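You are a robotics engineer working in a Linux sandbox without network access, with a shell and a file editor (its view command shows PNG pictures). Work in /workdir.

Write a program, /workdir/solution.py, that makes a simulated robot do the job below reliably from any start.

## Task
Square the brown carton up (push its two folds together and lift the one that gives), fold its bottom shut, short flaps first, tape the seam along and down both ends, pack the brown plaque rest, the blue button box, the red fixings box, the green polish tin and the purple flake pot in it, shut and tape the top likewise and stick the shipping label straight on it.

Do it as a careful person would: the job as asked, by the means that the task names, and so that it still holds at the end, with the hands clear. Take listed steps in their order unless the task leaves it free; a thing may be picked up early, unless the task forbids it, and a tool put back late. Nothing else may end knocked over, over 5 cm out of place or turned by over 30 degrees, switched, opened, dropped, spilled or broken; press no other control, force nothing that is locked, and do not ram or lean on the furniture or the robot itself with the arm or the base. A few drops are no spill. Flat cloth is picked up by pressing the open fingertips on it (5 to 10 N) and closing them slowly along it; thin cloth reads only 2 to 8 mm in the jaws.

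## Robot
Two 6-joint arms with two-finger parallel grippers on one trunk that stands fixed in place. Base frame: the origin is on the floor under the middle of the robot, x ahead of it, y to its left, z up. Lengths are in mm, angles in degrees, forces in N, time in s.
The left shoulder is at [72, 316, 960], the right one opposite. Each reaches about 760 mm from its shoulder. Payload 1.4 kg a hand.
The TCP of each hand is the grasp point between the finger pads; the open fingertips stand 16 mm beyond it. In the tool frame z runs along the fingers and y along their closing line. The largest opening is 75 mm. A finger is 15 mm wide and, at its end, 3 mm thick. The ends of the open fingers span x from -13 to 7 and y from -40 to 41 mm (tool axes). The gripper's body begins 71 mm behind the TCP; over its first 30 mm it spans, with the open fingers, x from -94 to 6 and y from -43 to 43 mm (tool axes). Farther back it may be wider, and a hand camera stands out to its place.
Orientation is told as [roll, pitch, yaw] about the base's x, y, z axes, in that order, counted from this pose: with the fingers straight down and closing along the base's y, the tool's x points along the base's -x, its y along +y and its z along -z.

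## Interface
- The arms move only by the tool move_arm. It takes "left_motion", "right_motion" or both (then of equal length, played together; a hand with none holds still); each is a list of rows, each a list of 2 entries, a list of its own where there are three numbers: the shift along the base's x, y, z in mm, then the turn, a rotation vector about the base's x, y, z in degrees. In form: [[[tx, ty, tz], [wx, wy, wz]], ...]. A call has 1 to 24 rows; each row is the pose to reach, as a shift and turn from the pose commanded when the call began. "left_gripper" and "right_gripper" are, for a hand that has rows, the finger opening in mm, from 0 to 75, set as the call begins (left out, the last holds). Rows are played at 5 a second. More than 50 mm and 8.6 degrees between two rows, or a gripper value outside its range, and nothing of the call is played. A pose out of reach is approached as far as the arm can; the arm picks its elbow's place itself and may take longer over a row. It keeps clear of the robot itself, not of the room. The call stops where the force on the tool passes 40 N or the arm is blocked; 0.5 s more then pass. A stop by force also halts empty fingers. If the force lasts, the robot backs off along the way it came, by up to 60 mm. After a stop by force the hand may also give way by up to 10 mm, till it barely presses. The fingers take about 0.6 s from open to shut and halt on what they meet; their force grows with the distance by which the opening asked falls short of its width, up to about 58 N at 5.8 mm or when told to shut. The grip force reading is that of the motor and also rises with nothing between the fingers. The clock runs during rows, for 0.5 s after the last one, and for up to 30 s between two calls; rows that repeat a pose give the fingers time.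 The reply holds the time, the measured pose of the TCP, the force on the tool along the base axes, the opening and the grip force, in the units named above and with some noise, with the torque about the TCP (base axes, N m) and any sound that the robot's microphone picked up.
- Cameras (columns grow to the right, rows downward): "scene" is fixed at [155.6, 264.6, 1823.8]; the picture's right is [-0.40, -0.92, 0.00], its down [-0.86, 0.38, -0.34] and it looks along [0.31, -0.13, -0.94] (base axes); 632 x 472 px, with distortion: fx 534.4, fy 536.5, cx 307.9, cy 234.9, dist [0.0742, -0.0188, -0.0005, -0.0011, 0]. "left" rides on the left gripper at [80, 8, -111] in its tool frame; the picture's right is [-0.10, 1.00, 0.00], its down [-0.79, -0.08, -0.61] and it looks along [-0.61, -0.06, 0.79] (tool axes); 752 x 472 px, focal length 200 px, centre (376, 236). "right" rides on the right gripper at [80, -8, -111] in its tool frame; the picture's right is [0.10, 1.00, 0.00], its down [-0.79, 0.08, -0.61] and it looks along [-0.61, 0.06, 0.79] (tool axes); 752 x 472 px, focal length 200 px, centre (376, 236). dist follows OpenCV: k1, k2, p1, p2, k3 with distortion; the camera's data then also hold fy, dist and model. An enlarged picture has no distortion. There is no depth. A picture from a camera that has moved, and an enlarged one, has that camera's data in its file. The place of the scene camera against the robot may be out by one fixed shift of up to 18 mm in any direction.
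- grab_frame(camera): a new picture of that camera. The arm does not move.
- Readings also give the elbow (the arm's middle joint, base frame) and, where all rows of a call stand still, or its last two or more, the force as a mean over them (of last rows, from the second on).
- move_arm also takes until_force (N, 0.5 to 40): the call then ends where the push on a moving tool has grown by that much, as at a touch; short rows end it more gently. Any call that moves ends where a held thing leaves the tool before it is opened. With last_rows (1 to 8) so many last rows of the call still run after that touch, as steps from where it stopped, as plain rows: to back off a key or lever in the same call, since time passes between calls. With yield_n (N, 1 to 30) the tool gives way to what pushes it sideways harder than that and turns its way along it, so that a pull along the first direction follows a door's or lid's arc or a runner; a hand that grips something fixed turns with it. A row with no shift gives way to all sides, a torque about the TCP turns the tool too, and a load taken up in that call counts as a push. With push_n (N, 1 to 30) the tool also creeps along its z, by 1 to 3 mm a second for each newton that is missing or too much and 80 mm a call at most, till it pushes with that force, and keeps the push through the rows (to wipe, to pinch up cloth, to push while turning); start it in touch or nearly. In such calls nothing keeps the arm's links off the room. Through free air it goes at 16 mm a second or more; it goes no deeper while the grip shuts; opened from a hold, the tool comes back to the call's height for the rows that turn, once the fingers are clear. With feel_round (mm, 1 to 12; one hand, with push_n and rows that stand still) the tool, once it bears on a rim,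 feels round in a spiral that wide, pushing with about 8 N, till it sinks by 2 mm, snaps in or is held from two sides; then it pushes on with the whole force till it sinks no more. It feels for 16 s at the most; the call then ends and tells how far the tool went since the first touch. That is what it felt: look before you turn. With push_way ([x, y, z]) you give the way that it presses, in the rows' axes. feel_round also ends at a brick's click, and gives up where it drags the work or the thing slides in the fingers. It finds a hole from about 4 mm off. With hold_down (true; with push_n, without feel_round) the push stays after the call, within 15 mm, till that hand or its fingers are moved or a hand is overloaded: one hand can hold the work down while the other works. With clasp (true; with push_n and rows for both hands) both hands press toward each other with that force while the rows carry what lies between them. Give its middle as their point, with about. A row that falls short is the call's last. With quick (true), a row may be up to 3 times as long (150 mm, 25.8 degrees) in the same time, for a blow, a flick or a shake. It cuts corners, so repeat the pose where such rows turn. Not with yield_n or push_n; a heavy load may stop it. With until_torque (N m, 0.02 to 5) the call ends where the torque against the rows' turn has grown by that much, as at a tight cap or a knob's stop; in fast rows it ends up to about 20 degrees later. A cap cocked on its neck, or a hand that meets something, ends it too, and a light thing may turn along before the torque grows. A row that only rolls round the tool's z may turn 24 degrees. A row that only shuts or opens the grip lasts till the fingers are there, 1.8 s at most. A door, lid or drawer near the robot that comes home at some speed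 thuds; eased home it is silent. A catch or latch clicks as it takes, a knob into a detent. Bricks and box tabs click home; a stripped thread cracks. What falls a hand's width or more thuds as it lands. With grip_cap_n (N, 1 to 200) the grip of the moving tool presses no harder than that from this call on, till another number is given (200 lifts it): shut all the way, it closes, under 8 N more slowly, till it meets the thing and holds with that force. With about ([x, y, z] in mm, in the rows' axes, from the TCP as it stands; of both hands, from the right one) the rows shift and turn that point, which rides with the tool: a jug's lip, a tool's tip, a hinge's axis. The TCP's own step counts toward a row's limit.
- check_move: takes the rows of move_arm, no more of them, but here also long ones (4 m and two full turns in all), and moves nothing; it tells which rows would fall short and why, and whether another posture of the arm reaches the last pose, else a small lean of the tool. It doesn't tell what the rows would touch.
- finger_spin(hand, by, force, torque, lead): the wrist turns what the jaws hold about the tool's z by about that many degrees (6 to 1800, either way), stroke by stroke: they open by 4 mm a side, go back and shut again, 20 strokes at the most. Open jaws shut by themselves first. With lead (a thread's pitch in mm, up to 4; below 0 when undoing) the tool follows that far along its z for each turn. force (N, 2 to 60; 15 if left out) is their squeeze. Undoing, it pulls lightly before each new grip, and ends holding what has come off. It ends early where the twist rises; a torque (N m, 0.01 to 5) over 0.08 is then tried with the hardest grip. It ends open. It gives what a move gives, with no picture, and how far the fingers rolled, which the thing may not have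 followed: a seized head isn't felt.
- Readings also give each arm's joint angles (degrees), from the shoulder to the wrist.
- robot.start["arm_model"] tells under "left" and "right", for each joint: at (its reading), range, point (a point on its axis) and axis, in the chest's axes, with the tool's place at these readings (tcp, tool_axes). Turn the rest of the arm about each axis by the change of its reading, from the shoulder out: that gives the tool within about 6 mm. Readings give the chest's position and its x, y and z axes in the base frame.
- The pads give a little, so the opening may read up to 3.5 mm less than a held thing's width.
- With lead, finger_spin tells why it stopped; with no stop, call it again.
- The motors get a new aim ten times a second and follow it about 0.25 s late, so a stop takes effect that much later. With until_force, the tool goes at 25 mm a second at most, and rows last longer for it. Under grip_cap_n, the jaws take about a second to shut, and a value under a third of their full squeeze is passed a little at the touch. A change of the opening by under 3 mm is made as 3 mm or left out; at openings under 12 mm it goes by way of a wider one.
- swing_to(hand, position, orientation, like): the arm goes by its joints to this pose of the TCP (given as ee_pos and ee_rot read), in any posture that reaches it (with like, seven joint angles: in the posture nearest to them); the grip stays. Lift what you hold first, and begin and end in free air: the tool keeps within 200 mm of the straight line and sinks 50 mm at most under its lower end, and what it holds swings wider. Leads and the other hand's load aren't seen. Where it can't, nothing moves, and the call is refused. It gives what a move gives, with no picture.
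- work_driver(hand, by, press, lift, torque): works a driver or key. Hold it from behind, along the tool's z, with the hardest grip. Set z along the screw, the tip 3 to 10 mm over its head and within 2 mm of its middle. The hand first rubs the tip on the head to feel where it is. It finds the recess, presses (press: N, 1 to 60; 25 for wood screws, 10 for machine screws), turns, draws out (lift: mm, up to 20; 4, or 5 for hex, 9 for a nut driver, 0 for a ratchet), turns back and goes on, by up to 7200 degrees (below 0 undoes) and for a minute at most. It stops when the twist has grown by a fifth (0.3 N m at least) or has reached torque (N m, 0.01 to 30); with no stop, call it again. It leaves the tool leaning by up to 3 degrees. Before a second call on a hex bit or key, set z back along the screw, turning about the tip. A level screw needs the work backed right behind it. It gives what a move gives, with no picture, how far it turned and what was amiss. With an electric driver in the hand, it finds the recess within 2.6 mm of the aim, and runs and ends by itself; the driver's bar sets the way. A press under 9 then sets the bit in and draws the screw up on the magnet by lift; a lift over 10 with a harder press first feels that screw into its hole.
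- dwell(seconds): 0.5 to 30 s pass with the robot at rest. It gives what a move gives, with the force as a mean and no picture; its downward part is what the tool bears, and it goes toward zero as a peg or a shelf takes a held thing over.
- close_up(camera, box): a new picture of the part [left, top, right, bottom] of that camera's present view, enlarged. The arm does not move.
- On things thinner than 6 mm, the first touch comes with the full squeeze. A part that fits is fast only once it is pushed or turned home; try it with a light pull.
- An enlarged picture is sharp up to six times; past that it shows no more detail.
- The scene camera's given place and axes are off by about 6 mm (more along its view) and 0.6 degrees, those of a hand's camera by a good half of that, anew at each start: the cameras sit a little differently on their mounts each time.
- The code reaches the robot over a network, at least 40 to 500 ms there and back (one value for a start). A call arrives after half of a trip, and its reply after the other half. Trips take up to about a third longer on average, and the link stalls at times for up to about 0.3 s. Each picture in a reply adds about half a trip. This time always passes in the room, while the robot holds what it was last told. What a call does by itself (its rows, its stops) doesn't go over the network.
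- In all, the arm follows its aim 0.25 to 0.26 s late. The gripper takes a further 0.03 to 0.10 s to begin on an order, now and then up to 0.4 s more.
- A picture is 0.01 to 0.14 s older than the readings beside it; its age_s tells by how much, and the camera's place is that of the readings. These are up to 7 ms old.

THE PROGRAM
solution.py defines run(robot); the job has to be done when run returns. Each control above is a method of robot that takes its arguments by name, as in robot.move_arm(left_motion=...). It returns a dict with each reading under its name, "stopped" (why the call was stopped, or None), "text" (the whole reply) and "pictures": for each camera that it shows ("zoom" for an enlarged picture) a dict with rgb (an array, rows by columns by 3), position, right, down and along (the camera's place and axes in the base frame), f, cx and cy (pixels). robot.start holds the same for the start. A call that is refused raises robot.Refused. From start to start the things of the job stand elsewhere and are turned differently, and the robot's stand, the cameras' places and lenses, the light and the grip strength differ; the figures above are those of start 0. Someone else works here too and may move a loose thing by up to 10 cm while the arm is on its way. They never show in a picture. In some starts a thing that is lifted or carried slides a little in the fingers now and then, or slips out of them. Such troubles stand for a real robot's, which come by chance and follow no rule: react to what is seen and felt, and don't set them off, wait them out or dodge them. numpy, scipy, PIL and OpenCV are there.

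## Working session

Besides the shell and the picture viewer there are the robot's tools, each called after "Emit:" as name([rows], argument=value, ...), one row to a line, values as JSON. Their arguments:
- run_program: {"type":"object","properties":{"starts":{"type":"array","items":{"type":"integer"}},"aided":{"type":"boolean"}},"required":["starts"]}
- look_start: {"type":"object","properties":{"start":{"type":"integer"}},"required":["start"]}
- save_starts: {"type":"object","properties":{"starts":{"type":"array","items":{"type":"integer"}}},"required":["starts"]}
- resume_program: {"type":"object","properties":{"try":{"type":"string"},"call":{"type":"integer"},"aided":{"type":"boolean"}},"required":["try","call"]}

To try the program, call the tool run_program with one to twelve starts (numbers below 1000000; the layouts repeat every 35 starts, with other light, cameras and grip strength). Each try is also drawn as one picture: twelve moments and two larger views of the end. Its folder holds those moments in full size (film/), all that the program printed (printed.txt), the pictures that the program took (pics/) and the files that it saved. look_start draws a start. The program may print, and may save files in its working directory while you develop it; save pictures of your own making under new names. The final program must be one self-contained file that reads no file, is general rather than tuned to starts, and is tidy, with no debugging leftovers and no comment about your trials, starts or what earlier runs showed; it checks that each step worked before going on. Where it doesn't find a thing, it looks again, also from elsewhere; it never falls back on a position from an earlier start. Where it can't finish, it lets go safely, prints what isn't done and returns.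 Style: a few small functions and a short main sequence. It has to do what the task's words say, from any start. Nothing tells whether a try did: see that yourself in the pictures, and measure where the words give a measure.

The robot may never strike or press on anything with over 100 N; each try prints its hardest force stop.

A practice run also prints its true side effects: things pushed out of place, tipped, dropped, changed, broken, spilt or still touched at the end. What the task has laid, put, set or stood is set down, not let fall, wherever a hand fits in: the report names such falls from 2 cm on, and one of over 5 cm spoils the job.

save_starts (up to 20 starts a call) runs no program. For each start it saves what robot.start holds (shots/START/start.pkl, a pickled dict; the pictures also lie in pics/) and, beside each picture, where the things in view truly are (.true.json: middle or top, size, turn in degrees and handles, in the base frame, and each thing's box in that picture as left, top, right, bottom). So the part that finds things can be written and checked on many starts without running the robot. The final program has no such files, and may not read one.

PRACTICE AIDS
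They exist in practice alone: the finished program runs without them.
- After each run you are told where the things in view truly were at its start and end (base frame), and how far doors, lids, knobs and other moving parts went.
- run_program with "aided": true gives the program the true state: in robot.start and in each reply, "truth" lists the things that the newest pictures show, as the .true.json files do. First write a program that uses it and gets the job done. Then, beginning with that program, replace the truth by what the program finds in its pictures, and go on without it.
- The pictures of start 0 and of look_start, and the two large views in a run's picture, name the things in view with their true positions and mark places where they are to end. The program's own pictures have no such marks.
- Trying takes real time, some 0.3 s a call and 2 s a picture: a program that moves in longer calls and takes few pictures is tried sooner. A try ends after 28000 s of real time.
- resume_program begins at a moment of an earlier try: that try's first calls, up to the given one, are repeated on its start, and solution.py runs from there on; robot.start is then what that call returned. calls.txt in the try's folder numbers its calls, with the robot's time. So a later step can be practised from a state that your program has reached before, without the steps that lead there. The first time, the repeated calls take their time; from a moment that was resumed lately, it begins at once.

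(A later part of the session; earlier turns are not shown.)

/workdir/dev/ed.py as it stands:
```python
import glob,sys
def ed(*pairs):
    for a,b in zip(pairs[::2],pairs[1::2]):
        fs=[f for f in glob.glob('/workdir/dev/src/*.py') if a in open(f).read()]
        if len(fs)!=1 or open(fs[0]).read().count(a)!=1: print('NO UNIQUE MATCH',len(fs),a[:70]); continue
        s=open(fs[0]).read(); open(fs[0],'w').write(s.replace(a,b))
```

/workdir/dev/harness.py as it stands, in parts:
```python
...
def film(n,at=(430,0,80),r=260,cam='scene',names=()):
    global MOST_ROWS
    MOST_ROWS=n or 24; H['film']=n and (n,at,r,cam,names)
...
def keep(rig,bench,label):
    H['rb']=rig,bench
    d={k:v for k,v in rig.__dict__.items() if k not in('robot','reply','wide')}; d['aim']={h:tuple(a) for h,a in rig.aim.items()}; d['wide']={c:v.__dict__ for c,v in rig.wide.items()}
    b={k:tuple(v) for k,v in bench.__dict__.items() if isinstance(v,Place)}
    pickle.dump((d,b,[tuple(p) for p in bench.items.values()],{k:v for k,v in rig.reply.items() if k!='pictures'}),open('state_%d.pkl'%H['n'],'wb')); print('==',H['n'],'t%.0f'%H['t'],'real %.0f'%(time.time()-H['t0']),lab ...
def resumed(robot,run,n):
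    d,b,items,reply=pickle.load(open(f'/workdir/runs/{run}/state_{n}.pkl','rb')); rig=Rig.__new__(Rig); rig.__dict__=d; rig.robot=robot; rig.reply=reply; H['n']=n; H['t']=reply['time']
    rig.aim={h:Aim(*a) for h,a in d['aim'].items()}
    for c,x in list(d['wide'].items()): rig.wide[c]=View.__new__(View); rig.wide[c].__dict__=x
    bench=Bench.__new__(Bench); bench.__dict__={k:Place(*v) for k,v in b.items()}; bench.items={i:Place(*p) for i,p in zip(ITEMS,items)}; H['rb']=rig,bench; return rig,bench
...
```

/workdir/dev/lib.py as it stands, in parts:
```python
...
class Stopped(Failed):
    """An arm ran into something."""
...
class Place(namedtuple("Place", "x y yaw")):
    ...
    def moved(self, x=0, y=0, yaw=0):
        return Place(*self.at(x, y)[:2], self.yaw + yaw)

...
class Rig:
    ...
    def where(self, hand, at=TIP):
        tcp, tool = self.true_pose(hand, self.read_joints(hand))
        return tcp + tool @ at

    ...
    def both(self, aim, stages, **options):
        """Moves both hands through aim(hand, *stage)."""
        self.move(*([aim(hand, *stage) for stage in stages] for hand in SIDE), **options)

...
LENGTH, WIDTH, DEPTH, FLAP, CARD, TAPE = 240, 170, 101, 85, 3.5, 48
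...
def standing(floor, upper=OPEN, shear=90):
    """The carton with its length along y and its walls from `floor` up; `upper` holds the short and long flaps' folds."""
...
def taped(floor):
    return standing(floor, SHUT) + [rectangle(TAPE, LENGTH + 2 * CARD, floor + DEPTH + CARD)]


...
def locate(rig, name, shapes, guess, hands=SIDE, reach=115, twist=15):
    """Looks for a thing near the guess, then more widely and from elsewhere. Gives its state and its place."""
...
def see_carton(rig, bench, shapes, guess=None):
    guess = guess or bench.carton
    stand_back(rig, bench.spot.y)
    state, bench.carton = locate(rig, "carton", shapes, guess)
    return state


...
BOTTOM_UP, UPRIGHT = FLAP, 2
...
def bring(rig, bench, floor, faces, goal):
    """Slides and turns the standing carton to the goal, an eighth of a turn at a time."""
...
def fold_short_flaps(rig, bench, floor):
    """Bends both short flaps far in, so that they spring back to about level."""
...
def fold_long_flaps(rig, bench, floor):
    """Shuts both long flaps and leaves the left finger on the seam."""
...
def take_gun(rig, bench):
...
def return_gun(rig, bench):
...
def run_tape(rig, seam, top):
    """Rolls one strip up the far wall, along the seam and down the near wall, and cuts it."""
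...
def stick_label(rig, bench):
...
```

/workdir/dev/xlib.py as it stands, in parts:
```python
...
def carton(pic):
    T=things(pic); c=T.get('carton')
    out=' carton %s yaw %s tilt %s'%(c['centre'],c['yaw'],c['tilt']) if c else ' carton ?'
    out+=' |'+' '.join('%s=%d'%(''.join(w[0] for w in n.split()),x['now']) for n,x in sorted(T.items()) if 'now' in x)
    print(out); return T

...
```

```bash
cd /workdir/dev/src; cat 4_steps.py
```

```text
# ---------------------------------------------------------------- the bench

class Bench:
    """Where the things of the job were last seen, and where the carton is worked on."""

    def __init__(self, rig):
        views = survey(rig)
        points = adjust(rig, views)

        def find(faces, guess, reach, twist):
            for view in views:
                view.eye, view.axes = rig.camera_pose(view.camera, view.joints, rig.errors[view.camera])
            return fit([overhead(views, faces[0][0][0, 2])], faces, guess, reach, twist)[0]

        self.carton = find(FLAT_CARTON, Place(450, 0, 0), 200, 40)
        x, y, z = ((points - self.carton.at()) @ self.carton.axes).T
        rig.table = rig.table + (np.median(z[(abs(x) < 130) & (abs(y) < 200)]) - 13.5) * Z
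        self.board = find(PACKING_BOARD, Place(470, -380, 0), 200, 20)
        self.gun = find(GUN, self.board, 200, 40)
        self.label = find(label_shape(LABEL_HEIGHT), self.board, 150, 15)
        self.items = {item: find(item_shape(item), Place(480, 400, 0), 320, 90 * (item.outline is rectangle)) for item in ITEMS}
        self.plan()

    def plan(self):
        edge = max(self.board.at(-170, 140)[1], self.board.at(170, 140)[1], self.gun.at(39, 10)[1] + 52)
        nearest = min(place.at(*corner)[1] for item, place in self.items.items() for corner in item_shape(item)[0][0])
        self.spot = Place(np.clip(self.board.at(-170, 140)[0] + 18, 410, 440), max(edge + 220, min(nearest - 240, 0)), 0)
        self.taping = Place(self.spot.x, max(edge + 120, -55), -77)
        self.flat = Place(self.spot.x, edge + 245, 0)
        self.turning = Place(self.spot.x, max(self.spot.y, edge + 258), 0)


def see_carton(rig, bench, shapes, guess=None):
    guess = guess or bench.carton
    stand_back(rig, bench.spot.y)
    state, bench.carton = locate(rig, "carton", shapes, guess)
    return state


# ---------------------------------------------------------------- squaring up

def finger(hand, lean, yaw=0):
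    """Fingers that lean in from the hand's own side."""
    return pointing(yaw, 0, -SIDE[hand] * lean)


def drag_flat(rig, start, goal):
    def press(hand, place, height, force=0):
        return place.aim((0, 130 * SIDE[hand], height), place.axes.T @ DOWN, -force * Z)

    rig.both(press, [(start, 130), (start, 25)], grip=0)
    rig.both(press, [(start, 10, 4), (goal, 10, 4), (goal, 16)], step=10)
    rig.both(press, [(goal, 130)])


def left_fold(base, shear, force=0):
    y, z = np.interp(shear, (45, 75, 110), (122, 117, 135)), np.interp(shear, (45, 75), (1, 30))
    return base.aim((0, y, z), finger("left", np.interp(shear, (70, 110), (28, 50))), -force * Y)


def prise(rig, base):
    """Pushes the two folds together and lifts the right one as it gives. `base` is the wall on the table."""
    def at_fold(hand, shear, force=0, away=0, up=0):
        along, out = vec(0, -cos(shear), sin(shear)), vec(0, -sin(shear), -cos(shear))
        fold, share = WIDTH * along - LENGTH / 2 * Y, np.interp(shear, (30, 90), (0, 1))
        point = fold + (1 - share) * vec(0, -5, -6) + share * (6 * out - 16 * along + 3 * Z)
        aim = base.aim(point, finger("right", np.interp(shear, (20, 90), (0, 15))), force * unit(122 * Y - fold))
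        aim = aim if hand == "right" else left_fold(base, min(shear, 52), force)
        return aim._replace(point=aim.point + vec(0, SIDE[hand] * away, up))

    rig.both(at_fold, [(2, 0, 11, 120), (2, 0, 11, 40)], grip=0)
    rig.both(at_fold, [(2, 0, 11, 4), (2,), (2, 8), (5, 16), (6, 26), (8, 26)], step=12)
    rig.both(at_fold, [(12, 22), (20, 14), (30, 9), (45, 6), (60, 5), (75, 4)], step=20)
    rig.both(at_fold, [(60,), (45,), (30,), (20,), (15, 0, 15, 10), (15, 0, 15, 110)])


def overbend(rig, base, shear, goal, seconds):
    """Takes the raised fold between two fingers and bends the walls well past square, so that they spring back to it."""
    def top_fold(place, angle, push=0, press=0, away=0):
        y = np.interp(angle, (60, 90, 110), (42, 31, 24)) - LENGTH / 2 - WIDTH * cos(angle)
        return place.aim((0, y - away, WIDTH * sin(angle) + 7 + away), finger("right", np.interp(angle, (110, 150), (30, 0))),
                         push * Y - press * Z, TIP + 20 * Y)

    stop = left_fold(base, shear)
    rig.grip("right", 40)
    rig.move([stop._replace(point=stop.point + vec(0, y, z)) for y, z in ((40, 150), (12, 10), (0, 0))],
             [top_fold(base, shear, away=away) for away in (70, 25, 0)])
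    stages = [(base, angle) for angle in (45, 60, 75) if angle > shear] + [(goal, angle) for angle in (90, 100, 110)]
    rig.move([left_fold(place, angle, 3) for place, angle in stages],
             [top_fold(place, angle, 3, np.interp(angle, (90, 110), (3, 10))) for place, angle in stages], step=25)
    rig.move(rig.shifted("left", vec(0, 40, 20), vec(0, 90, 60), vec(0, 170, 130)), [top_fold(goal, 115, 0, 8)])
    rig.move(right=[top_fold(goal, 125, 0, 4), top_fold(goal, 135, 0, 10)], step=15)
    rig.wait(seconds)
    rig.move(right=[top_fold(goal, angle, away=away) for angle, away in ((120, 0), (110, 0), (100, 0), (90, 8), (80, 15), (75, 50))],
             step=20)


SHEARS = {shear: lying(standing(FLAP, shear=shear), FLAP + DEPTH / 2, shear) for shear in range(10, 110, 8)}
SHEARS[2] = [(corners - WIDTH / 2 * Y, None) for corners, _ in FLAT_CARTON]


def square_up(rig, bench):
    guess, shear = bench.carton.moved(y=WIDTH / 2), 2
    for attempt in range(9):
        shear = see_carton(rig, bench, SHEARS, guess)
        guess, flat = bench.carton, bench.carton.moved(y=-WIDTH / 2)
        if shear > 80:
            return
        if shear > 10:
            guess = bench.spot
            overbend(rig, bench.carton, shear, guess, 5 if shear < 50 else 12)
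        elif flat.near(bench.flat, 14, 5):
            prise(rig, bench.carton)
        else:
            drag_flat(rig, flat, bench.flat)
            guess = bench.flat.moved(y=WIDTH / 2)
    raise Failed("the carton does not stay square")


# ---------------------------------------------------------------- moving the carton

BOTTOM_UP, UPRIGHT = FLAP, 2


def tip_forward(rig, start, hold, goal, set_down):
    """Clasps the short walls at `hold` (x, z), gives the carton a quarter turn and stands it on the goal."""
    def clasp(hand, place, point, pitch, force=8, away=0, spread=52):
        s = SIDE[hand]
        return place.aim((point[0], s * (LENGTH / 2 + CARD + away), point[1]), pointing(90 * s, -spread, s * pitch),
                         -s * force * Y, TIP_EDGE)

    # A low hold leaves the last degrees to the table, so that the hands stay above what lies beside the carton.
    short = np.interp(set_down[1], (100, 130), (18, 0))
    touch = set_down + (hold[1] * (cos(short) - 1) - set_down[1] * sin(short), hold[1] * sin(short))
    last = 22 - short
    rig.both(clasp, [(start, hold + (0, 60), -50, 0, 60, 40), (start, hold + (0, 8), -68, 0, 20, 40)], grip=44)
    rig.both(clasp, [(start, hold, -68, 0), (start, hold, -68)], step=15, rest=2)
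    rig.both(clasp, [(start, hold + (0, 40), -68), (goal, (0, 205), -53), (goal, (touch[0], 205), -23),
                     (goal, touch + (0, 30), last)], step=25)
    rig.both(clasp, [(goal, touch, last), (goal, set_down, last, 6)], step=10, rest=2)
    rig.both(clasp, [(goal, set_down, last, 0), (goal, set_down + (0, 10), last, 0, 10, 35)], step=15)
    rig.both(clasp, [(goal, set_down + (0, 80), 10, 0, 55, 45)])


def slide(rig, floor, half, way):
    """Pinches two opposite walls, `half` from the middle, and leads the carton along the way."""
    def pinch(hand, place, force=0, away=0, up=0):
        s = SIDE[hand]
        aim = place.aim((0, s * (half + CARD + away), max(92, floor + 35) + up), DOWN, -s * force * Y)
        return aim._replace(axes=finger(hand, 55 - up / 4, .8 * place.yaw + 10 * s))

    rig.both(pinch, [(way[0], 0, 50, 60), (way[0], 0, 20)], grip=0)
    rig.both(pinch, [(way[0],)] + [(place, 5) for place in way] + [(way[-1],)], step=18)
    rig.both(pinch, [(way[-1], 0, 20), (way[-1], 0, 50, 60)])


def bring(rig, bench, floor, faces, goal):
    """Slides and turns the standing carton to the goal, an eighth of a turn at a time."""
    for _ in range(7):
        start = bench.carton
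        if start.near(goal, 12, 4):
            return
        error = goal.yaw - start.yaw
        first = wrap(start.yaw + 8 * np.sign(error), 90) - 8 * np.sign(error)
        last = np.clip(first + error, -45, 45)
        pivot = bench.spot if abs(error) > 10 else start
        end = goal if last == first + error else pivot
        way = [start._replace(yaw=first)] + [pivot._replace(yaw=yaw) for yaw in np.linspace(first, last, 5)]
        slide(rig, floor, (LENGTH if abs(wrap(start.yaw - first, 180)) < 45 else WIDTH) / 2, way + [end._replace(yaw=last)])
        see_carton(rig, bench, {0: faces}, end._replace(yaw=start.yaw + last - first))
    raise Failed("the carton cannot be slid into place")


def turn_over(rig, bench, before, after, hold, set_down):
    for _ in range(3):
        tip_forward(rig, bench.carton, vec(*hold), bench.turning, vec(*set_down))
        if see_carton(rig, bench, {False: before, True: after}, bench.turning):
            return
    raise Failed("the carton cannot be turned over")


def stand_bottom_up(rig, bench):
    turn_over(rig, bench, SHEARS[90], standing(BOTTOM_UP), (0, 138), (50, 136))


def stand_upright(rig, bench):
    on_its_side = lying(standing(UPRIGHT), UPRIGHT + DEPTH / 2)
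    bring(rig, bench, BOTTOM_UP, taped(BOTTOM_UP), bench.turning)
    turn_over(rig, bench, taped(BOTTOM_UP), on_its_side, (-15, 145), (10, 103))
    turn_over(rig, bench, on_its_side, standing(UPRIGHT), (-41, 138), (50, 96))


# ---------------------------------------------------------------- flaps and tape

def at_flap(hand, place, hinge, axes, angle, force, away, radius):
    inward = -SIDE[hand] * Y
    along, out = inward * sin(angle) + Z * cos(angle), Z * sin(angle) - inward * cos(angle)
    point = hinge[1] * Z - hinge[0] * inward + radius * along + (CARD + away) * out
    return place._replace(yaw=wrap(place.yaw, 90)).aim(point, axes, -force * out, TIP_EDGE)


def fold_short_flaps(rig, bench, floor):
    """Bends both short flaps far in, so that they spring back to about level."""
    def flap(hand, angle, force=0, away=0):
        axes = pointing(-90 * SIDE[hand], np.interp(angle, (0, 90, 135, 160), (60, 45, 30, 10)))
        return at_flap(hand, bench.carton, (LENGTH / 2, floor + DEPTH), axes, angle, force, away, 57)

    for _ in range(3):
        rig.both(flap, [(-20, 0, 50), (-20, 0, 10)], grip=0)
        rig.both(flap, [(0,), (22, 2), (45, 3), (68, 3), (90, 3), (110, 3), (130, 3), (147, 3)], step=20)
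        rig.wait(22)
        rig.both(flap, [(110,), (85,), (70, 0, 30), (30, 0, 70)])
        if see_carton(rig, bench, {angle: standing(floor, (angle, 0)) for angle in (0, 50, 85)}) == 85:
            return
    raise Failed("the short flaps do not stay folded")


def holding(seam, top, y=-8, up=0, force=11, against=0):
    return seam.aim((-10, y, top + 2 + up), finger("left", 58, 5), vec(against, 0, -force))


def fold_long_flaps(rig, bench, floor):
    """Shuts both long flaps and leaves the left finger on the seam."""
    def flap(hand, angle, force=0, away=0):
        return at_flap(hand, bench.carton, (WIDTH / 2, floor + DEPTH + 2), finger(hand, 58, 12 * SIDE[hand]), angle, force, away, 57)

    seam, top = bench.carton.moved(yaw=90), floor + DEPTH + 4
    rig.both(flap, [(0, 0, 60), (0, 0, 15)], grip=0)
    rig.both(flap, [(0,), (22, 3), (45, 3), (68, 3), (90, 6)], step=20)
    rig.wait(8)
    rig.move([holding(seam, top, 25, 8, 0), holding(seam, top, -8, 8, 0), holding(seam, top)], step=12)
    rig.move(right=rig.shifted("right", vec(0, -15, 30), vec(0, -80, 70)) + [watching("right", seam.y)], rest=1)


GUN_GRIP, GUN_HAND = vec(-55, -18, 0), pointing(0, 14)
GUN_WEIGHT, ROLLER = (3.2, (vec(35, -5, 0) - GUN_GRIP) @ GUN_HAND), (vec(142, -47, 0) - GUN_GRIP) @ GUN_HAND


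def at_gun(place, up=0):
    return place.aim(GUN_GRIP + (GUN_HEIGHT + up) * Z, GUN_HAND, at=ZERO)


def take_gun(rig, bench):
    place = bench.gun
    for _ in range(5):
        rig.move(right=[at_gun(place, 170)], grip=55, rest=1)
        guess, place = place, locate(rig, "tape gun", {"lying": GUN}, place, ["right"], twist=30)[1]
        if place.near(guess, 20, 10):
            rig.move(right=[at_gun(place, 50), at_gun(place)], step=25, rest=1)
            if 15 < rig.grip("right", 0) < 28:
                rig.load["right"] = GUN_WEIGHT
                return rig.move(right=[at_gun(place, 10), at_gun(place, 200)], step=30)
            rig.grip("right", 55)
    raise Failed("the tape gun cannot be gripped")


def return_gun(rig, bench):
    rig.swing(right=at_gun(bench.gun, 200))
    rig.move(right=[at_gun(bench.gun, 25)])
    rig.move(right=[at_gun(bench.gun, 2)], step=8)
    rig.load["right"] = 0, ZERO
    rig.move(right=[at_gun(bench.gun)], rest=1)
    rig.grip("right", 55)
    rig.move(right=[at_gun(bench.gun, 170)])


def run_tape(rig, seam, top):
    """Rolls one strip up the far wall, along the seam and down the near wall, and cuts it."""
    def roller(x, z, slope, force=ZERO, place=seam):
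        return place.aim((x, 0, top + z), turn(90 * X) @ turn(-slope * Z) @ GUN_HAND, force, ROLLER)

    def roll(held_at, stages, step):
        rig.move([holding(seam, top, held_at, against=-stage[3][0] if stage[3:] else 0) for stage in stages],
                 [roller(*stage) for stage in stages], step=step)

    wall, edge = LENGTH / 2 + 15, LENGTH / 2 - 8
    beside = roller(110, 45, 48, place=seam.moved(0, -170, -20))
    rig.swing(right=beside)
    rig.move(right=[roller(wall + 20, 40, 60)])
    roll(-8, [(wall + 17, -50, 73)], 15)
    roll(-8, [(wall, -50, 73, -7 * X), (wall, -10, 68, -7 * X)], 5)
    roll(-8, [(wall + 3, -10, 68), (wall + 3, 18, 60), (edge, 20, 55), (edge, 12, 55, -6 * Z), (50, 12, 52, -6 * Z)], 9)
    rig.move([holding(seam, top, y, 25, 0) for y in (-3, 50)] + [holding(seam, top, 50)], step=15)
    roll(50, [(-edge, 12, 45, -6 * Z), (-edge, 18, 45), (-wall - 5, 18, 38), (-wall - 5, -14, 38)], 10)
    rig.heard = ""
    roll(50, [(-wall, -14, 38, 8 * X), (-wall, -60, 38, 8 * X), (-wall, -60, 49, 8 * X), (-wall, -60, 60, 8 * X)], 5)
    roll(50, [(-wall - 22, -60, 60), (-wall - 22, 30, 55)], 15)
    rig.move(rig.shifted("left", vec(0, 10, 40), vec(0, 100, 80)), [roller(-80, 45, 50), beside])


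def shut_and_tape(rig, bench, floor):
    bring(rig, bench, floor, standing(floor), bench.spot)
    fold_short_flaps(rig, bench, floor)
    bring(rig, bench, floor, standing(floor, (85, 0)), bench.taping)
    shapes = {angle: standing(floor, (90, angle)) for angle in (0, 50, 90)}
    for _ in range(3):
        fold_long_flaps(rig, bench, floor)
        angle, bench.carton = locate(rig, "carton", shapes, bench.carton, ["right"])
        if angle == 90:
            take_gun(rig, bench)
            run_tape(rig, bench.carton.moved(yaw=90), floor + DEPTH + 4)
            return_gun(rig, bench)
        else:
            rig.move(rig.shifted("left", 30 * Z, vec(0, 100, 100)))
        if see_carton(rig, bench, {**shapes, "taped": taped(floor)}) == "taped":
            return
    raise Failed("the tape does not hold the flaps")


def shut_bottom(rig, bench):
    shut_and_tape(rig, bench, BOTTOM_UP)


def shut_top(rig, bench):
    shut_and_tape(rig, bench, UPRIGHT)
```

```bash
cd /workdir/dev/src; cat 5_pack.py 9_main.py; cat ../mk.py; ls ..; cat ../harness.py 2>/dev/null
```

```text
# ---------------------------------------------------------------- packing

GRIP_DEPTH = 5
SPREAD = standing(UPRIGHT, (-35, 0))
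# Each thing's place in the carton, with the tilt and lean at which the hand fits in there.
BERTHS = dict(zip(ITEMS, [(40, 30, 0, 12), (-24, 55, -7, 0), (38, -76, 38, 8), (-24, -80, 40, 0), (-24, -24, 12, 0)]))


def spread_flaps(rig, carton):
    """Bends the short flaps outward to let a hand in."""
    def flap(hand, angle, up=0):
        point = (0, SIDE[hand] * (LENGTH / 2 - 4 + 55 * sin(angle)), UPRIGHT + DEPTH + 55 * cos(angle) + up)
        return carton.aim(point, finger(hand, 10))

    rig.both(flap, [(-45, 80), (-45,)], grip=0)
    rig.both(flap, [(0,), (30,), (60,), (90,)], step=20, rest=10)
    rig.both(flap, [(30, 10), (30, 90)])


def from_shoulder(place):
    """The place's distance and direction from the left arm's foot."""
    return np.hypot(place.x - 60, place.y - 300), np.degrees(np.arctan2(place.y - 300, place.x - 60))


def grasp_for(rig, carton, item, place):
    """A grasp within reach and clear of the carton, tilted as nearly as may be as for packing: tilt and aim."""
    yaws = place.yaw + vec(0, 180) if item.outline is rectangle else from_shoulder(place)[1] + vec(0, -30, 30, -60, -90)
    bulges = vec((-95, 45, -60), (-95, -45, -60), (100, 20, -130), (100, -10, -130)) - TIP
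    for tilt in sorted(range(-6, 46, 3), key=lambda tilt: abs(tilt - BERTHS[item][2])):
        for lean in (0, 7, -7):
            for yaw in yaws:
                aim = Aim(place.at(z=BOARD + GRIP_DEPTH + abs(lean) / 3), pointing(yaw, tilt, lean))
                if rig.room("left", aim) > 1 and (aim.point + bulges @ aim.axes.T)[:, 1].min() > carton.y + 185:
                    return tilt, aim


def draw_nearer(rig, item, place):
    """Presses a fingertip on one end of the thing and tows it toward the arm."""
    def press(back, up, force=ZERO):
        return hitch.aim((-back, 0, BOARD + item.height + up), pointing(90, 0, -57), force)

    hitch = min((place.moved(end * .3 * item.length) for end in (1, -1)), key=from_shoulder)
    distance, direction = from_shoulder(hitch)
    hitch, way = hitch._replace(yaw=direction), np.interp(distance, (520, 700), (55, 130))
    rig.move([press(20, 120), press(0, 15)], grip=0)
    rig.move([press(0, 0, -8 * Z), press(8, 0, vec(-5, 0, -8)), press(way, 0, vec(-5, 0, -8)), press(way, 0)], step=8)
    rig.move([press(way, 100)])


def take_item(rig, bench, item):
    """Grips the thing and gives the hand's tilt."""
    place = bench.items[item]
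    for _ in range(7):
        distance, direction = from_shoulder(place)
        rig.move([place._replace(yaw=direction).aim((-60, 0, 230), pointing(0, np.interp(distance, (450, 720), (0, 45))))],
                 grip=min(item.width + 24, 75), rest=1)
        twist = 90 * (item.outline is rectangle)
        place = bench.items[item] = locate(rig, item.name, {0: item_shape(item)}, place, ["left"], twist=twist)[1]
        grasp = grasp_for(rig, bench.carton, item, place)
        if not grasp:
            draw_nearer(rig, item, place)
            continue
        tilt, aim = grasp
        rig.move([aim._replace(point=aim.point + up * Z) for up in (190, 60)])
        rig.move([aim], step=20, rest=1)
        if abs(rig.grip("left", 0, 15) - item.width) < 7:
            return tilt
        rig.grip("left", 75)
        rig.move(rig.shifted("left", 190 * Z))
    raise Failed(f"the {item.name} cannot be gripped")


def put_item(rig, carton, item, taken_at):
    """Lowers the thing to its berth. Taken at another tilt, it lands on one end and swivels flat in the fingers."""
    def inside(up, slant=0, share=1):
        shift = item.length / 2 * vec(0, np.sign(slant) * (cos(slant) - 1), sin(abs(slant)))
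        return carton.aim(vec(share * x, y, 2 * CARD + GRIP_DEPTH + up) + shift, pointing(-90, tilt, lean))

    x, y, tilt, lean = BERTHS[item]
    rig.move(rig.shifted("left", 30 * Z, 210 * Z))
    rig.swing(left=inside(215, taken_at - tilt, .5))
    rig.move([inside(110, 0, .5), inside(25, taken_at - tilt)], step=30)
    rig.move([inside(0, share * (taken_at - tilt)) for share in (1, .5, 0)], step=8, rest=1)
    rig.grip("left", item.width + 9)
    rig.move([inside(45), inside(110, 0, .5), inside(225, 0, .5)], step=30)


def pack(rig, bench):
    bring(rig, bench, UPRIGHT, standing(UPRIGHT), bench.spot)
    spread_flaps(rig, bench.carton)
    see_carton(rig, bench, {0: SPREAD})
    for item in sorted(ITEMS, key=lambda item: from_shoulder(bench.items[item])):
        put_item(rig, bench.carton, item, take_item(rig, bench, item))
        see_carton(rig, bench, {0: SPREAD})


# ---------------------------------------------------------------- the label

def take_label(rig, bench):
    def at_end(x, z):
        return bench.label.aim((x, 0, LABEL_HEIGHT + z), pointing(-90, 0, 57))

    rig.swing(right=at_end(-70, 110), grip=24, rest=1)
    bench.label = locate(rig, "label", {0: label_shape(LABEL_HEIGHT)}, bench.label, ["right"])[1]
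    rig.move(right=[at_end(-90, 50), at_end(-78, 6)], rest=1)
    rig.move(right=[at_end(-41, 6)], step=10, rest=1)
    rig.grip("right", 0)
    rig.move(right=[at_end(x, z) for x, z in ((-41, 15), (-38, 35), (-30, 60), (-40, 100), (-60, 140))], step=6)


def stick_label(rig, bench):
    def hang(x, z):
        return goal.aim((x, 0, top + z), pointing(-90, 0, 65))

    def dab(x, z=2, force=6, y=0):
        return goal.aim((x, y, top + z), finger("left", 50), -force * Z)

    goal, top = bench.carton.moved(yaw=90).moved(y=-43), UPRIGHT + DEPTH + 4
    take_label(rig, bench)
    rig.move([dab(40, 60, 0, 110)], rig.shifted("right", 30 * Z) + [hang(-35, 150), hang(-35, 90)], rest=1)
    rig.move(right=[hang(-33, 65), hang(-33, 45), hang(-37, 25), hang(-41, 10)], step=6)
    rig.move([dab(20, 30, 0), dab(20)], step=15, rest=2)
    rig.move(right=[hang(-41, 14)], grip=12, rest=3)
    rig.move(right=[hang(-75, 20)], step=6)
    rig.move(right=[hang(-120, 60)])
    for last, x in ((20, -5), (-5, -28), (-28, -48), (-48, 45)):
        rig.move([dab(last, 22, 0), dab(x, 22, 0), dab(x)], step=15, rest=1)
    rig.move([dab(45, 25, 0), dab(40, 60, 0, 110)])
    stand_back(rig, bench.spot.y)


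STEPS = [("square the carton up", square_up), ("stand it bottom up", stand_bottom_up), ("shut and tape its bottom", shut_bottom),
         ("stand it upright", stand_upright), ("pack it", pack), ("shut and tape its top", shut_top), ("label it", stick_label)]


def run(robot):
    rig = Rig(robot)
    bench = Bench(rig)
    for _, step in STEPS:
        step(rig, bench)
"""mk.py [harness file]: build solution.py (plus dev/lib.py for offline use)"""
import glob,sys
src=''.join(open(f).read() for f in sorted(glob.glob('/workdir/dev/src/*.py'))).rstrip()+'\n'
open('/workdir/dev/lib.py','w').write(src)
if len(sys.argv)>1: src+='\n\n'+open('/workdir/dev/harness.py').read()+'\n'+(sys.stdin.read() if sys.argv[1]=='-' else '')
open('/workdir/solution.py','w').write(src)
__pycache__
ba.py
c1.py
c2.py
c3.py
c4.py
c5.py
c6.py
cal_0.pkl
cal_29.pkl
cal_7.pkl
design.py
dry.py
ed.py
harness.py
k0.py
kin.py
lay.py
lib.py
mk.py
montage.py
off.py
p1.py
p2.py
sh.py
src
t1.py
t10.py
t2.py
t3.py
t4.py
t5.py
t6.py
t7.py
t8.py
t9.py
v1.py
v2.py
v3.py
v4.py
vis.py
xlib.py
import sys,os,pickle,time,traceback,copy
np.set_printoptions(precision=1,suppress=True,linewidth=170)
sys.stdout=open('log.txt','w',buffering=1)
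H=dict(n=0,truth={},fresh={},t0=time.time(),seen={})
_call=Rig.call; _look=Rig.look; _best=best_fit; _locate=locate
def call(s,c,**k):
    H['n']+=1; r=_call(s,c,**k); H['t']=s.reply.get('time',0)
    notes=[l[:170] for l in r.get('text','').split('\n') if not l.startswith(('left_','right_','time','chest')) and 'joints allow' not in l and 'stops so far' not in l] if c not in('grab_frame','close_up') else []
    if notes: print('  NOTE',H['n'],notes)
    if c in('move_arm','dwell'): print('    .',H['n'],'t%.0f'%H['t'],[f.name+':%d'%f.lineno for f in traceback.extract_stack() if f.name not in('call','play','move','both','swing','grip','wait','roll')][-1],*['%s %s e%s F%s w%.0f'%(h[0],s.where(h,s.aim[h].at).round().astype(int),(s.where(h,s.aim[h].at)-s.aim[h].point).round().astype(int),np.round(s.reply[h+'_wrist_force']).astype(int),s.width(h)) for h in SIDE if h+'_motion' in k])
    if r.get('truth') and c in('grab_frame','close_up'): H['fresh']={x['name'].replace('brown carton ','').replace('brown carton','carton'):x for x in r['truth']}; H['truth'].update(H['fresh']); H['seen'].update(H['fresh'])
    if c=='move_arm' and H.get('film'): snap(s)
    return r
def cart(T):
    out=''
    for a,b in (('left wall','right wall'),('carton','back wall')):
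        if a in T and b in T: out=' true %s'%((vec(*T[a]['centre'])+T[b]['centre'])/2).astype(int)
    if 'carton' in T: out+=' yaw %d tilt %d'%(T['carton']['yaw'],T['carton']['tilt'])
    return out+' '+' '.join('%s%d'%(''.join(w[0] for w in n.split()[:2]),x['now']) for n,x in sorted(T.items()) if 'now' in x and n not in('left wall','back wall') and (abs(x['now'])>=1 or 'wall' in n))
def snap(rig,cam=None,at=None,r=None):
    f=H.get('film') or (0,(430,0,80),260,'scene',()); c=vec(*(at if at is not None else f[1])); r=r or f[2]
    v=rig.look(cam or f[3],c+r*vec(X,-X,Y,-Y)*(.75,1,0)); T=v.truth
    print('   snap',v.n,cart(T),*['| %s %s y%d t%d'%(n[:10],vec(*x['centre']).astype(int),x.get('yaw',0),x.get('tilt',0)) for n,x in T.items() if any(w in n for w in f[4]) and 'centre' in x]); return v
def film(n,at=(430,0,80),r=260,cam='scene',names=()):
    global MOST_ROWS
    MOST_ROWS=n or 24; H['film']=n and (n,at,r,cam,names)
def look(s,cam,points=None):
    v=_look(s,cam,points); v.n=H['n']; v.truth=H['fresh']; os.makedirs('pk',exist_ok=True)
    d=dict(v.__dict__); d['rgb']=cv2.imencode('.png',d['rgb'])[1]; pickle.dump(d,open('pk/%03d_%s.pkl'%(H['n'],cam),'wb')); return v
def locate(rig,name,*a,**k): H['name']=name; H['seen']={}; return _locate(rig,name,*a,**k)
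def best_fit(views,shapes,guess,reach,twist):
    t=time.process_time(); r=_best(views,shapes,guess,reach,twist); T=H['seen']; out=''
    pickle.dump(([v.n for v in views],shapes,tuple(guess),reach,twist,r[0],tuple(r[1]),r[2],H['name']),open('pk/%03d.fit'%H['n'],'wb'))
    if H['name']=='carton' and T: out=cart(T)
    else: out=''.join(' true %s yaw %s tilt %s'%(x.get('centre'),x.get('yaw'),x.get('tilt')) for n,x in T.items() if H['name'] in n and 'feeder' not in n)
    print('SEE',H['n'],'t%.0f'%H['t'],H['name'],r[0],vec(*r[1]),'off',vec(*r[1])-guess,'s%.2f cpu%.0f'%(r[2],time.process_time()-t)+out); return r
Rig.call=call; Rig.look=look
def keep(rig,bench,label):
    H['rb']=rig,bench
    d={k:v for k,v in rig.__dict__.items() if k not in('robot','reply','wide')}; d['aim']={h:tuple(a) for h,a in rig.aim.items()}; d['wide']={c:v.__dict__ for c,v in rig.wide.items()}
    b={k:tuple(v) for k,v in bench.__dict__.items() if isinstance(v,Place)}
    pickle.dump((d,b,[tuple(p) for p in bench.items.values()],{k:v for k,v in rig.reply.items() if k!='pictures'}),open('state_%d.pkl'%H['n'],'wb')); print('==',H['n'],'t%.0f'%H['t'],'real %.0f'%(time.time()-H['t0']),label)
def resumed(robot,run,n):
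    d,b,items,reply=pickle.load(open(f'/workdir/runs/{run}/state_{n}.pkl','rb')); rig=Rig.__new__(Rig); rig.__dict__=d; rig.robot=robot; rig.reply=reply; H['n']=n; H['t']=reply['time']
    rig.aim={h:Aim(*a) for h,a in d['aim'].items()}
    for c,x in list(d['wide'].items()): rig.wide[c]=View.__new__(View); rig.wide[c].__dict__=x
    bench=Bench.__new__(Bench); bench.__dict__={k:Place(*v) for k,v in b.items()}; bench.items={i:Place(*p) for i,p in zip(ITEMS,items)}; H['rb']=rig,bench; return rig,bench
def kept(f):
    def g(rig,bench,*a,**k): keep(rig,bench,f.__name__); return f(rig,bench,*a,**k)
    return g
for _n in 'turn_over bring fold_short_flaps fold_long_flaps take_gun return_gun take_item'.split(): globals()[_n]=kept(globals()[_n])
STEPS=[(a,kept(f)) for a,f in STEPS]
def rest_of(rig,bench,first,last=99):
    for _,f in STEPS[first:last]: f(rig,bench)
main=run
def run(robot):
    try: main(robot)
    except BaseException as e: print('EXC',repr(e)[:300],['%s:%d'%(f.name,f.lineno) for f in traceback.extract_tb(e.__traceback__)][-7:])
    if 'rb' in H: keep(*H['rb'],'end')
```

```bash
cd /workdir/dev; python - <<'E'
from ed import ed
ed("""    rig.both(flap, [(0,), (22, 3), (45, 3), (68, 3), (90, 6)], step=20)
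""","""    rig.both(flap, [(0,), (22, 3)], step=20)
    for force in range(9, 26, 4):
        rig.both(flap, [(28, force)], rest=6)
        if np.linalg.norm(rig.where("left") - rig.where("right")) < 108:
            break
    else:
        raise Stopped("the long flaps jam on the short ones")
    rig.both(flap, [(50, 4), (68, 3), (90, 6)], step=20)
""","(130, 3), (147, 3)]","(130, 3), (150, 3)]")
E
python mk.py - <<'E'
def main(robot):
    rig,bench=resumed(robot,'053_start29',268)
    bring(rig, bench, UPRIGHT, standing(UPRIGHT), bench.spot)
    film(24); fold_short_flaps(rig, bench, UPRIGHT); film(0)
    bring(rig, bench, UPRIGHT, standing(UPRIGHT, (85, 0)), bench.taping)
    film(24); fold_long_flaps(rig, bench, UPRIGHT); film(0)
    shapes = {angle: standing(UPRIGHT, (90, angle)) for angle in (0, 50, 90)}
    angle, bench.carton = locate(rig, "carton", shapes, bench.carton, ["right"])
    take_gun(rig, bench)
    film(12); run_tape(rig, bench.carton.moved(yaw=90), UPRIGHT + DEPTH + 4); film(0)
    return_gun(rig, bench)
    see_carton(rig, bench, {**shapes, "taped": taped(UPRIGHT)})
    keep(rig,bench,'taped')
    film(12,(430,-200,80),380,names=('label',)); stick_label(rig,bench)
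E
```

```text
(no output)
```

Emit:
resume_program(try="053_start29", call=268, aided=true)

```text
start 29: the program ran to its end; ended at 864 s after 141 calls; force stops 0; side effects: none; picture: runs/055_start29/film.png
truly, at the start (base frame, mm): brown carton middle [428.0, 80.0, 742.0], turned -85.0 degrees; brown plaque rest middle [417.0, 469.0, 767.0], turned 58.0 degrees; brown carton inside top [383.0, 76.0, 828.0], turned -85.0 degrees; blue button box middle [598.0, 305.0, 769.0], turned 58.0 degrees; red fixings box middle [570.0, 422.0, 770.0], turned 58.0 degrees; green polish tin middle [460.0, 396.0, 766.0], turned 58.0 degrees; purple flake pot middle [512.0, 334.0, 774.0], turned 58.0 degrees; shipping label middle [463.0, -480.0, 830.0], turned -92.0 degrees; label feeder middle [489.0, -481.0, 792.0], turned -92.0 degrees; packing board middle [510.0, -410.0, 747.0], turned -92.0 degrees; red tape gun middle [511.0, -325.0, 784.0], turned -2.0 degrees; brown carton right bottom flap middle [357.0, -133.0, 745.0], turned to -0.0 degrees (shut 90.0, open 0.0); brown carton back bottom flap middle [350.0, -98.0, 752.0], turned to 0.0 degrees (shut 90.0, open 0.0); brown carton right wall middle [447.0, -125.0, 745.0], turned to 2.0 degrees (shut 90.0, open 0.0); brown carton back wall middle [444.0, -89.0, 752.0], turned to 178.0 degrees (shut 90.0, open 0.0); order board middle [522.0, 392.0, 747.0], turned 58.0 degrees
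truly, at the end (base frame, mm): brown carton middle [436.0, -144.0, 792.0], turned -166.0 degrees; blue button box middle [463.0, -21.0, 761.0], turned -165.0 degrees; red fixings box middle [351.0, -113.0, 762.0], turned -165.0 degrees; green polish tin middle [330.0, -54.0, 758.0], turned -121.0 degrees; purple flake pot middle [385.0, -39.0, 765.0], turned -111.0 degrees; shipping label middle [433.0, -106.0, 845.0], turned -75.0 degrees; brown carton right top flap middle [338.0, -79.0, 839.0], turned to 90.0 degrees (shut 90.0, open 0.0); brown carton front top flap middle [425.0, -102.0, 843.0], turned to 90.3 degrees (shut 90.0, open 0.0); red tape gun middle [486.0, -341.0, 784.0], turned -12.0 degrees; brown carton right wall middle [296.0, -90.0, 792.0], turned to 89.9 degrees (shut 90.0, open 0.0); label feeder middle [489.0, -481.0, 792.0], turned -92.0 degrees; brown carton back top flap middle [403.0, -18.0, 843.0], turned to 90.1 degrees (shut 90.0, open 0.0); brown carton back wall middle [392.0, 24.0, 792.0], turned to 90.1 degrees (shut 90.0, open 0.0); order board middle [523.0, 392.0, 747.0], turned 58.0 degrees; packing board middle [510.0, -410.0, 747.0], turned -92.0 degrees; brown carton right bottom flap middle [338.0, -79.0, 745.0], turned to 89.7 degrees (shut 90.0, open 0.0)
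truly, parts that move: brown carton right bottom flap turns from 90 (shut) to 0 (open) degrees: -0 at the start, -0 to 89.9 on the way, 89.7 at the end; brown carton back bottom flap turns from 90 (shut) to 0 (open) degrees: 0 at the start, 0 to 90 on the way, 90 at the end; brown carton right wall turns from 90 (shut) to 0 (open) degrees: 2 at the start, 2 to 89.9 on the way, 89.9 at the end; brown carton back wall turns from 90 (shut) to 0 (open) degrees: 178 at the start, 90.1 to 178 on the way, 90.1 at the end; brown carton left top flap turns from 90 (shut) to 0 (open) degrees: 0.5 at the start, -69.3 to 137.2 on the way, 90 at the end; brown carton right top flap turns from 90 (shut) to 0 (open) degrees: -0 at the start, -68.1 to 135.2 on the way, 90 at the end; brown carton left wall turns from 90 (shut) to 0 (open) degrees: 89.9 at the start, 89.9 to 89.9 on the way, 89.9 at the end; brown carton back top flap turns from 90 (shut) to 0 (open) degrees: 1.1 at the start, 1.1 to 90.3 on the way, 90.1 at the end
```

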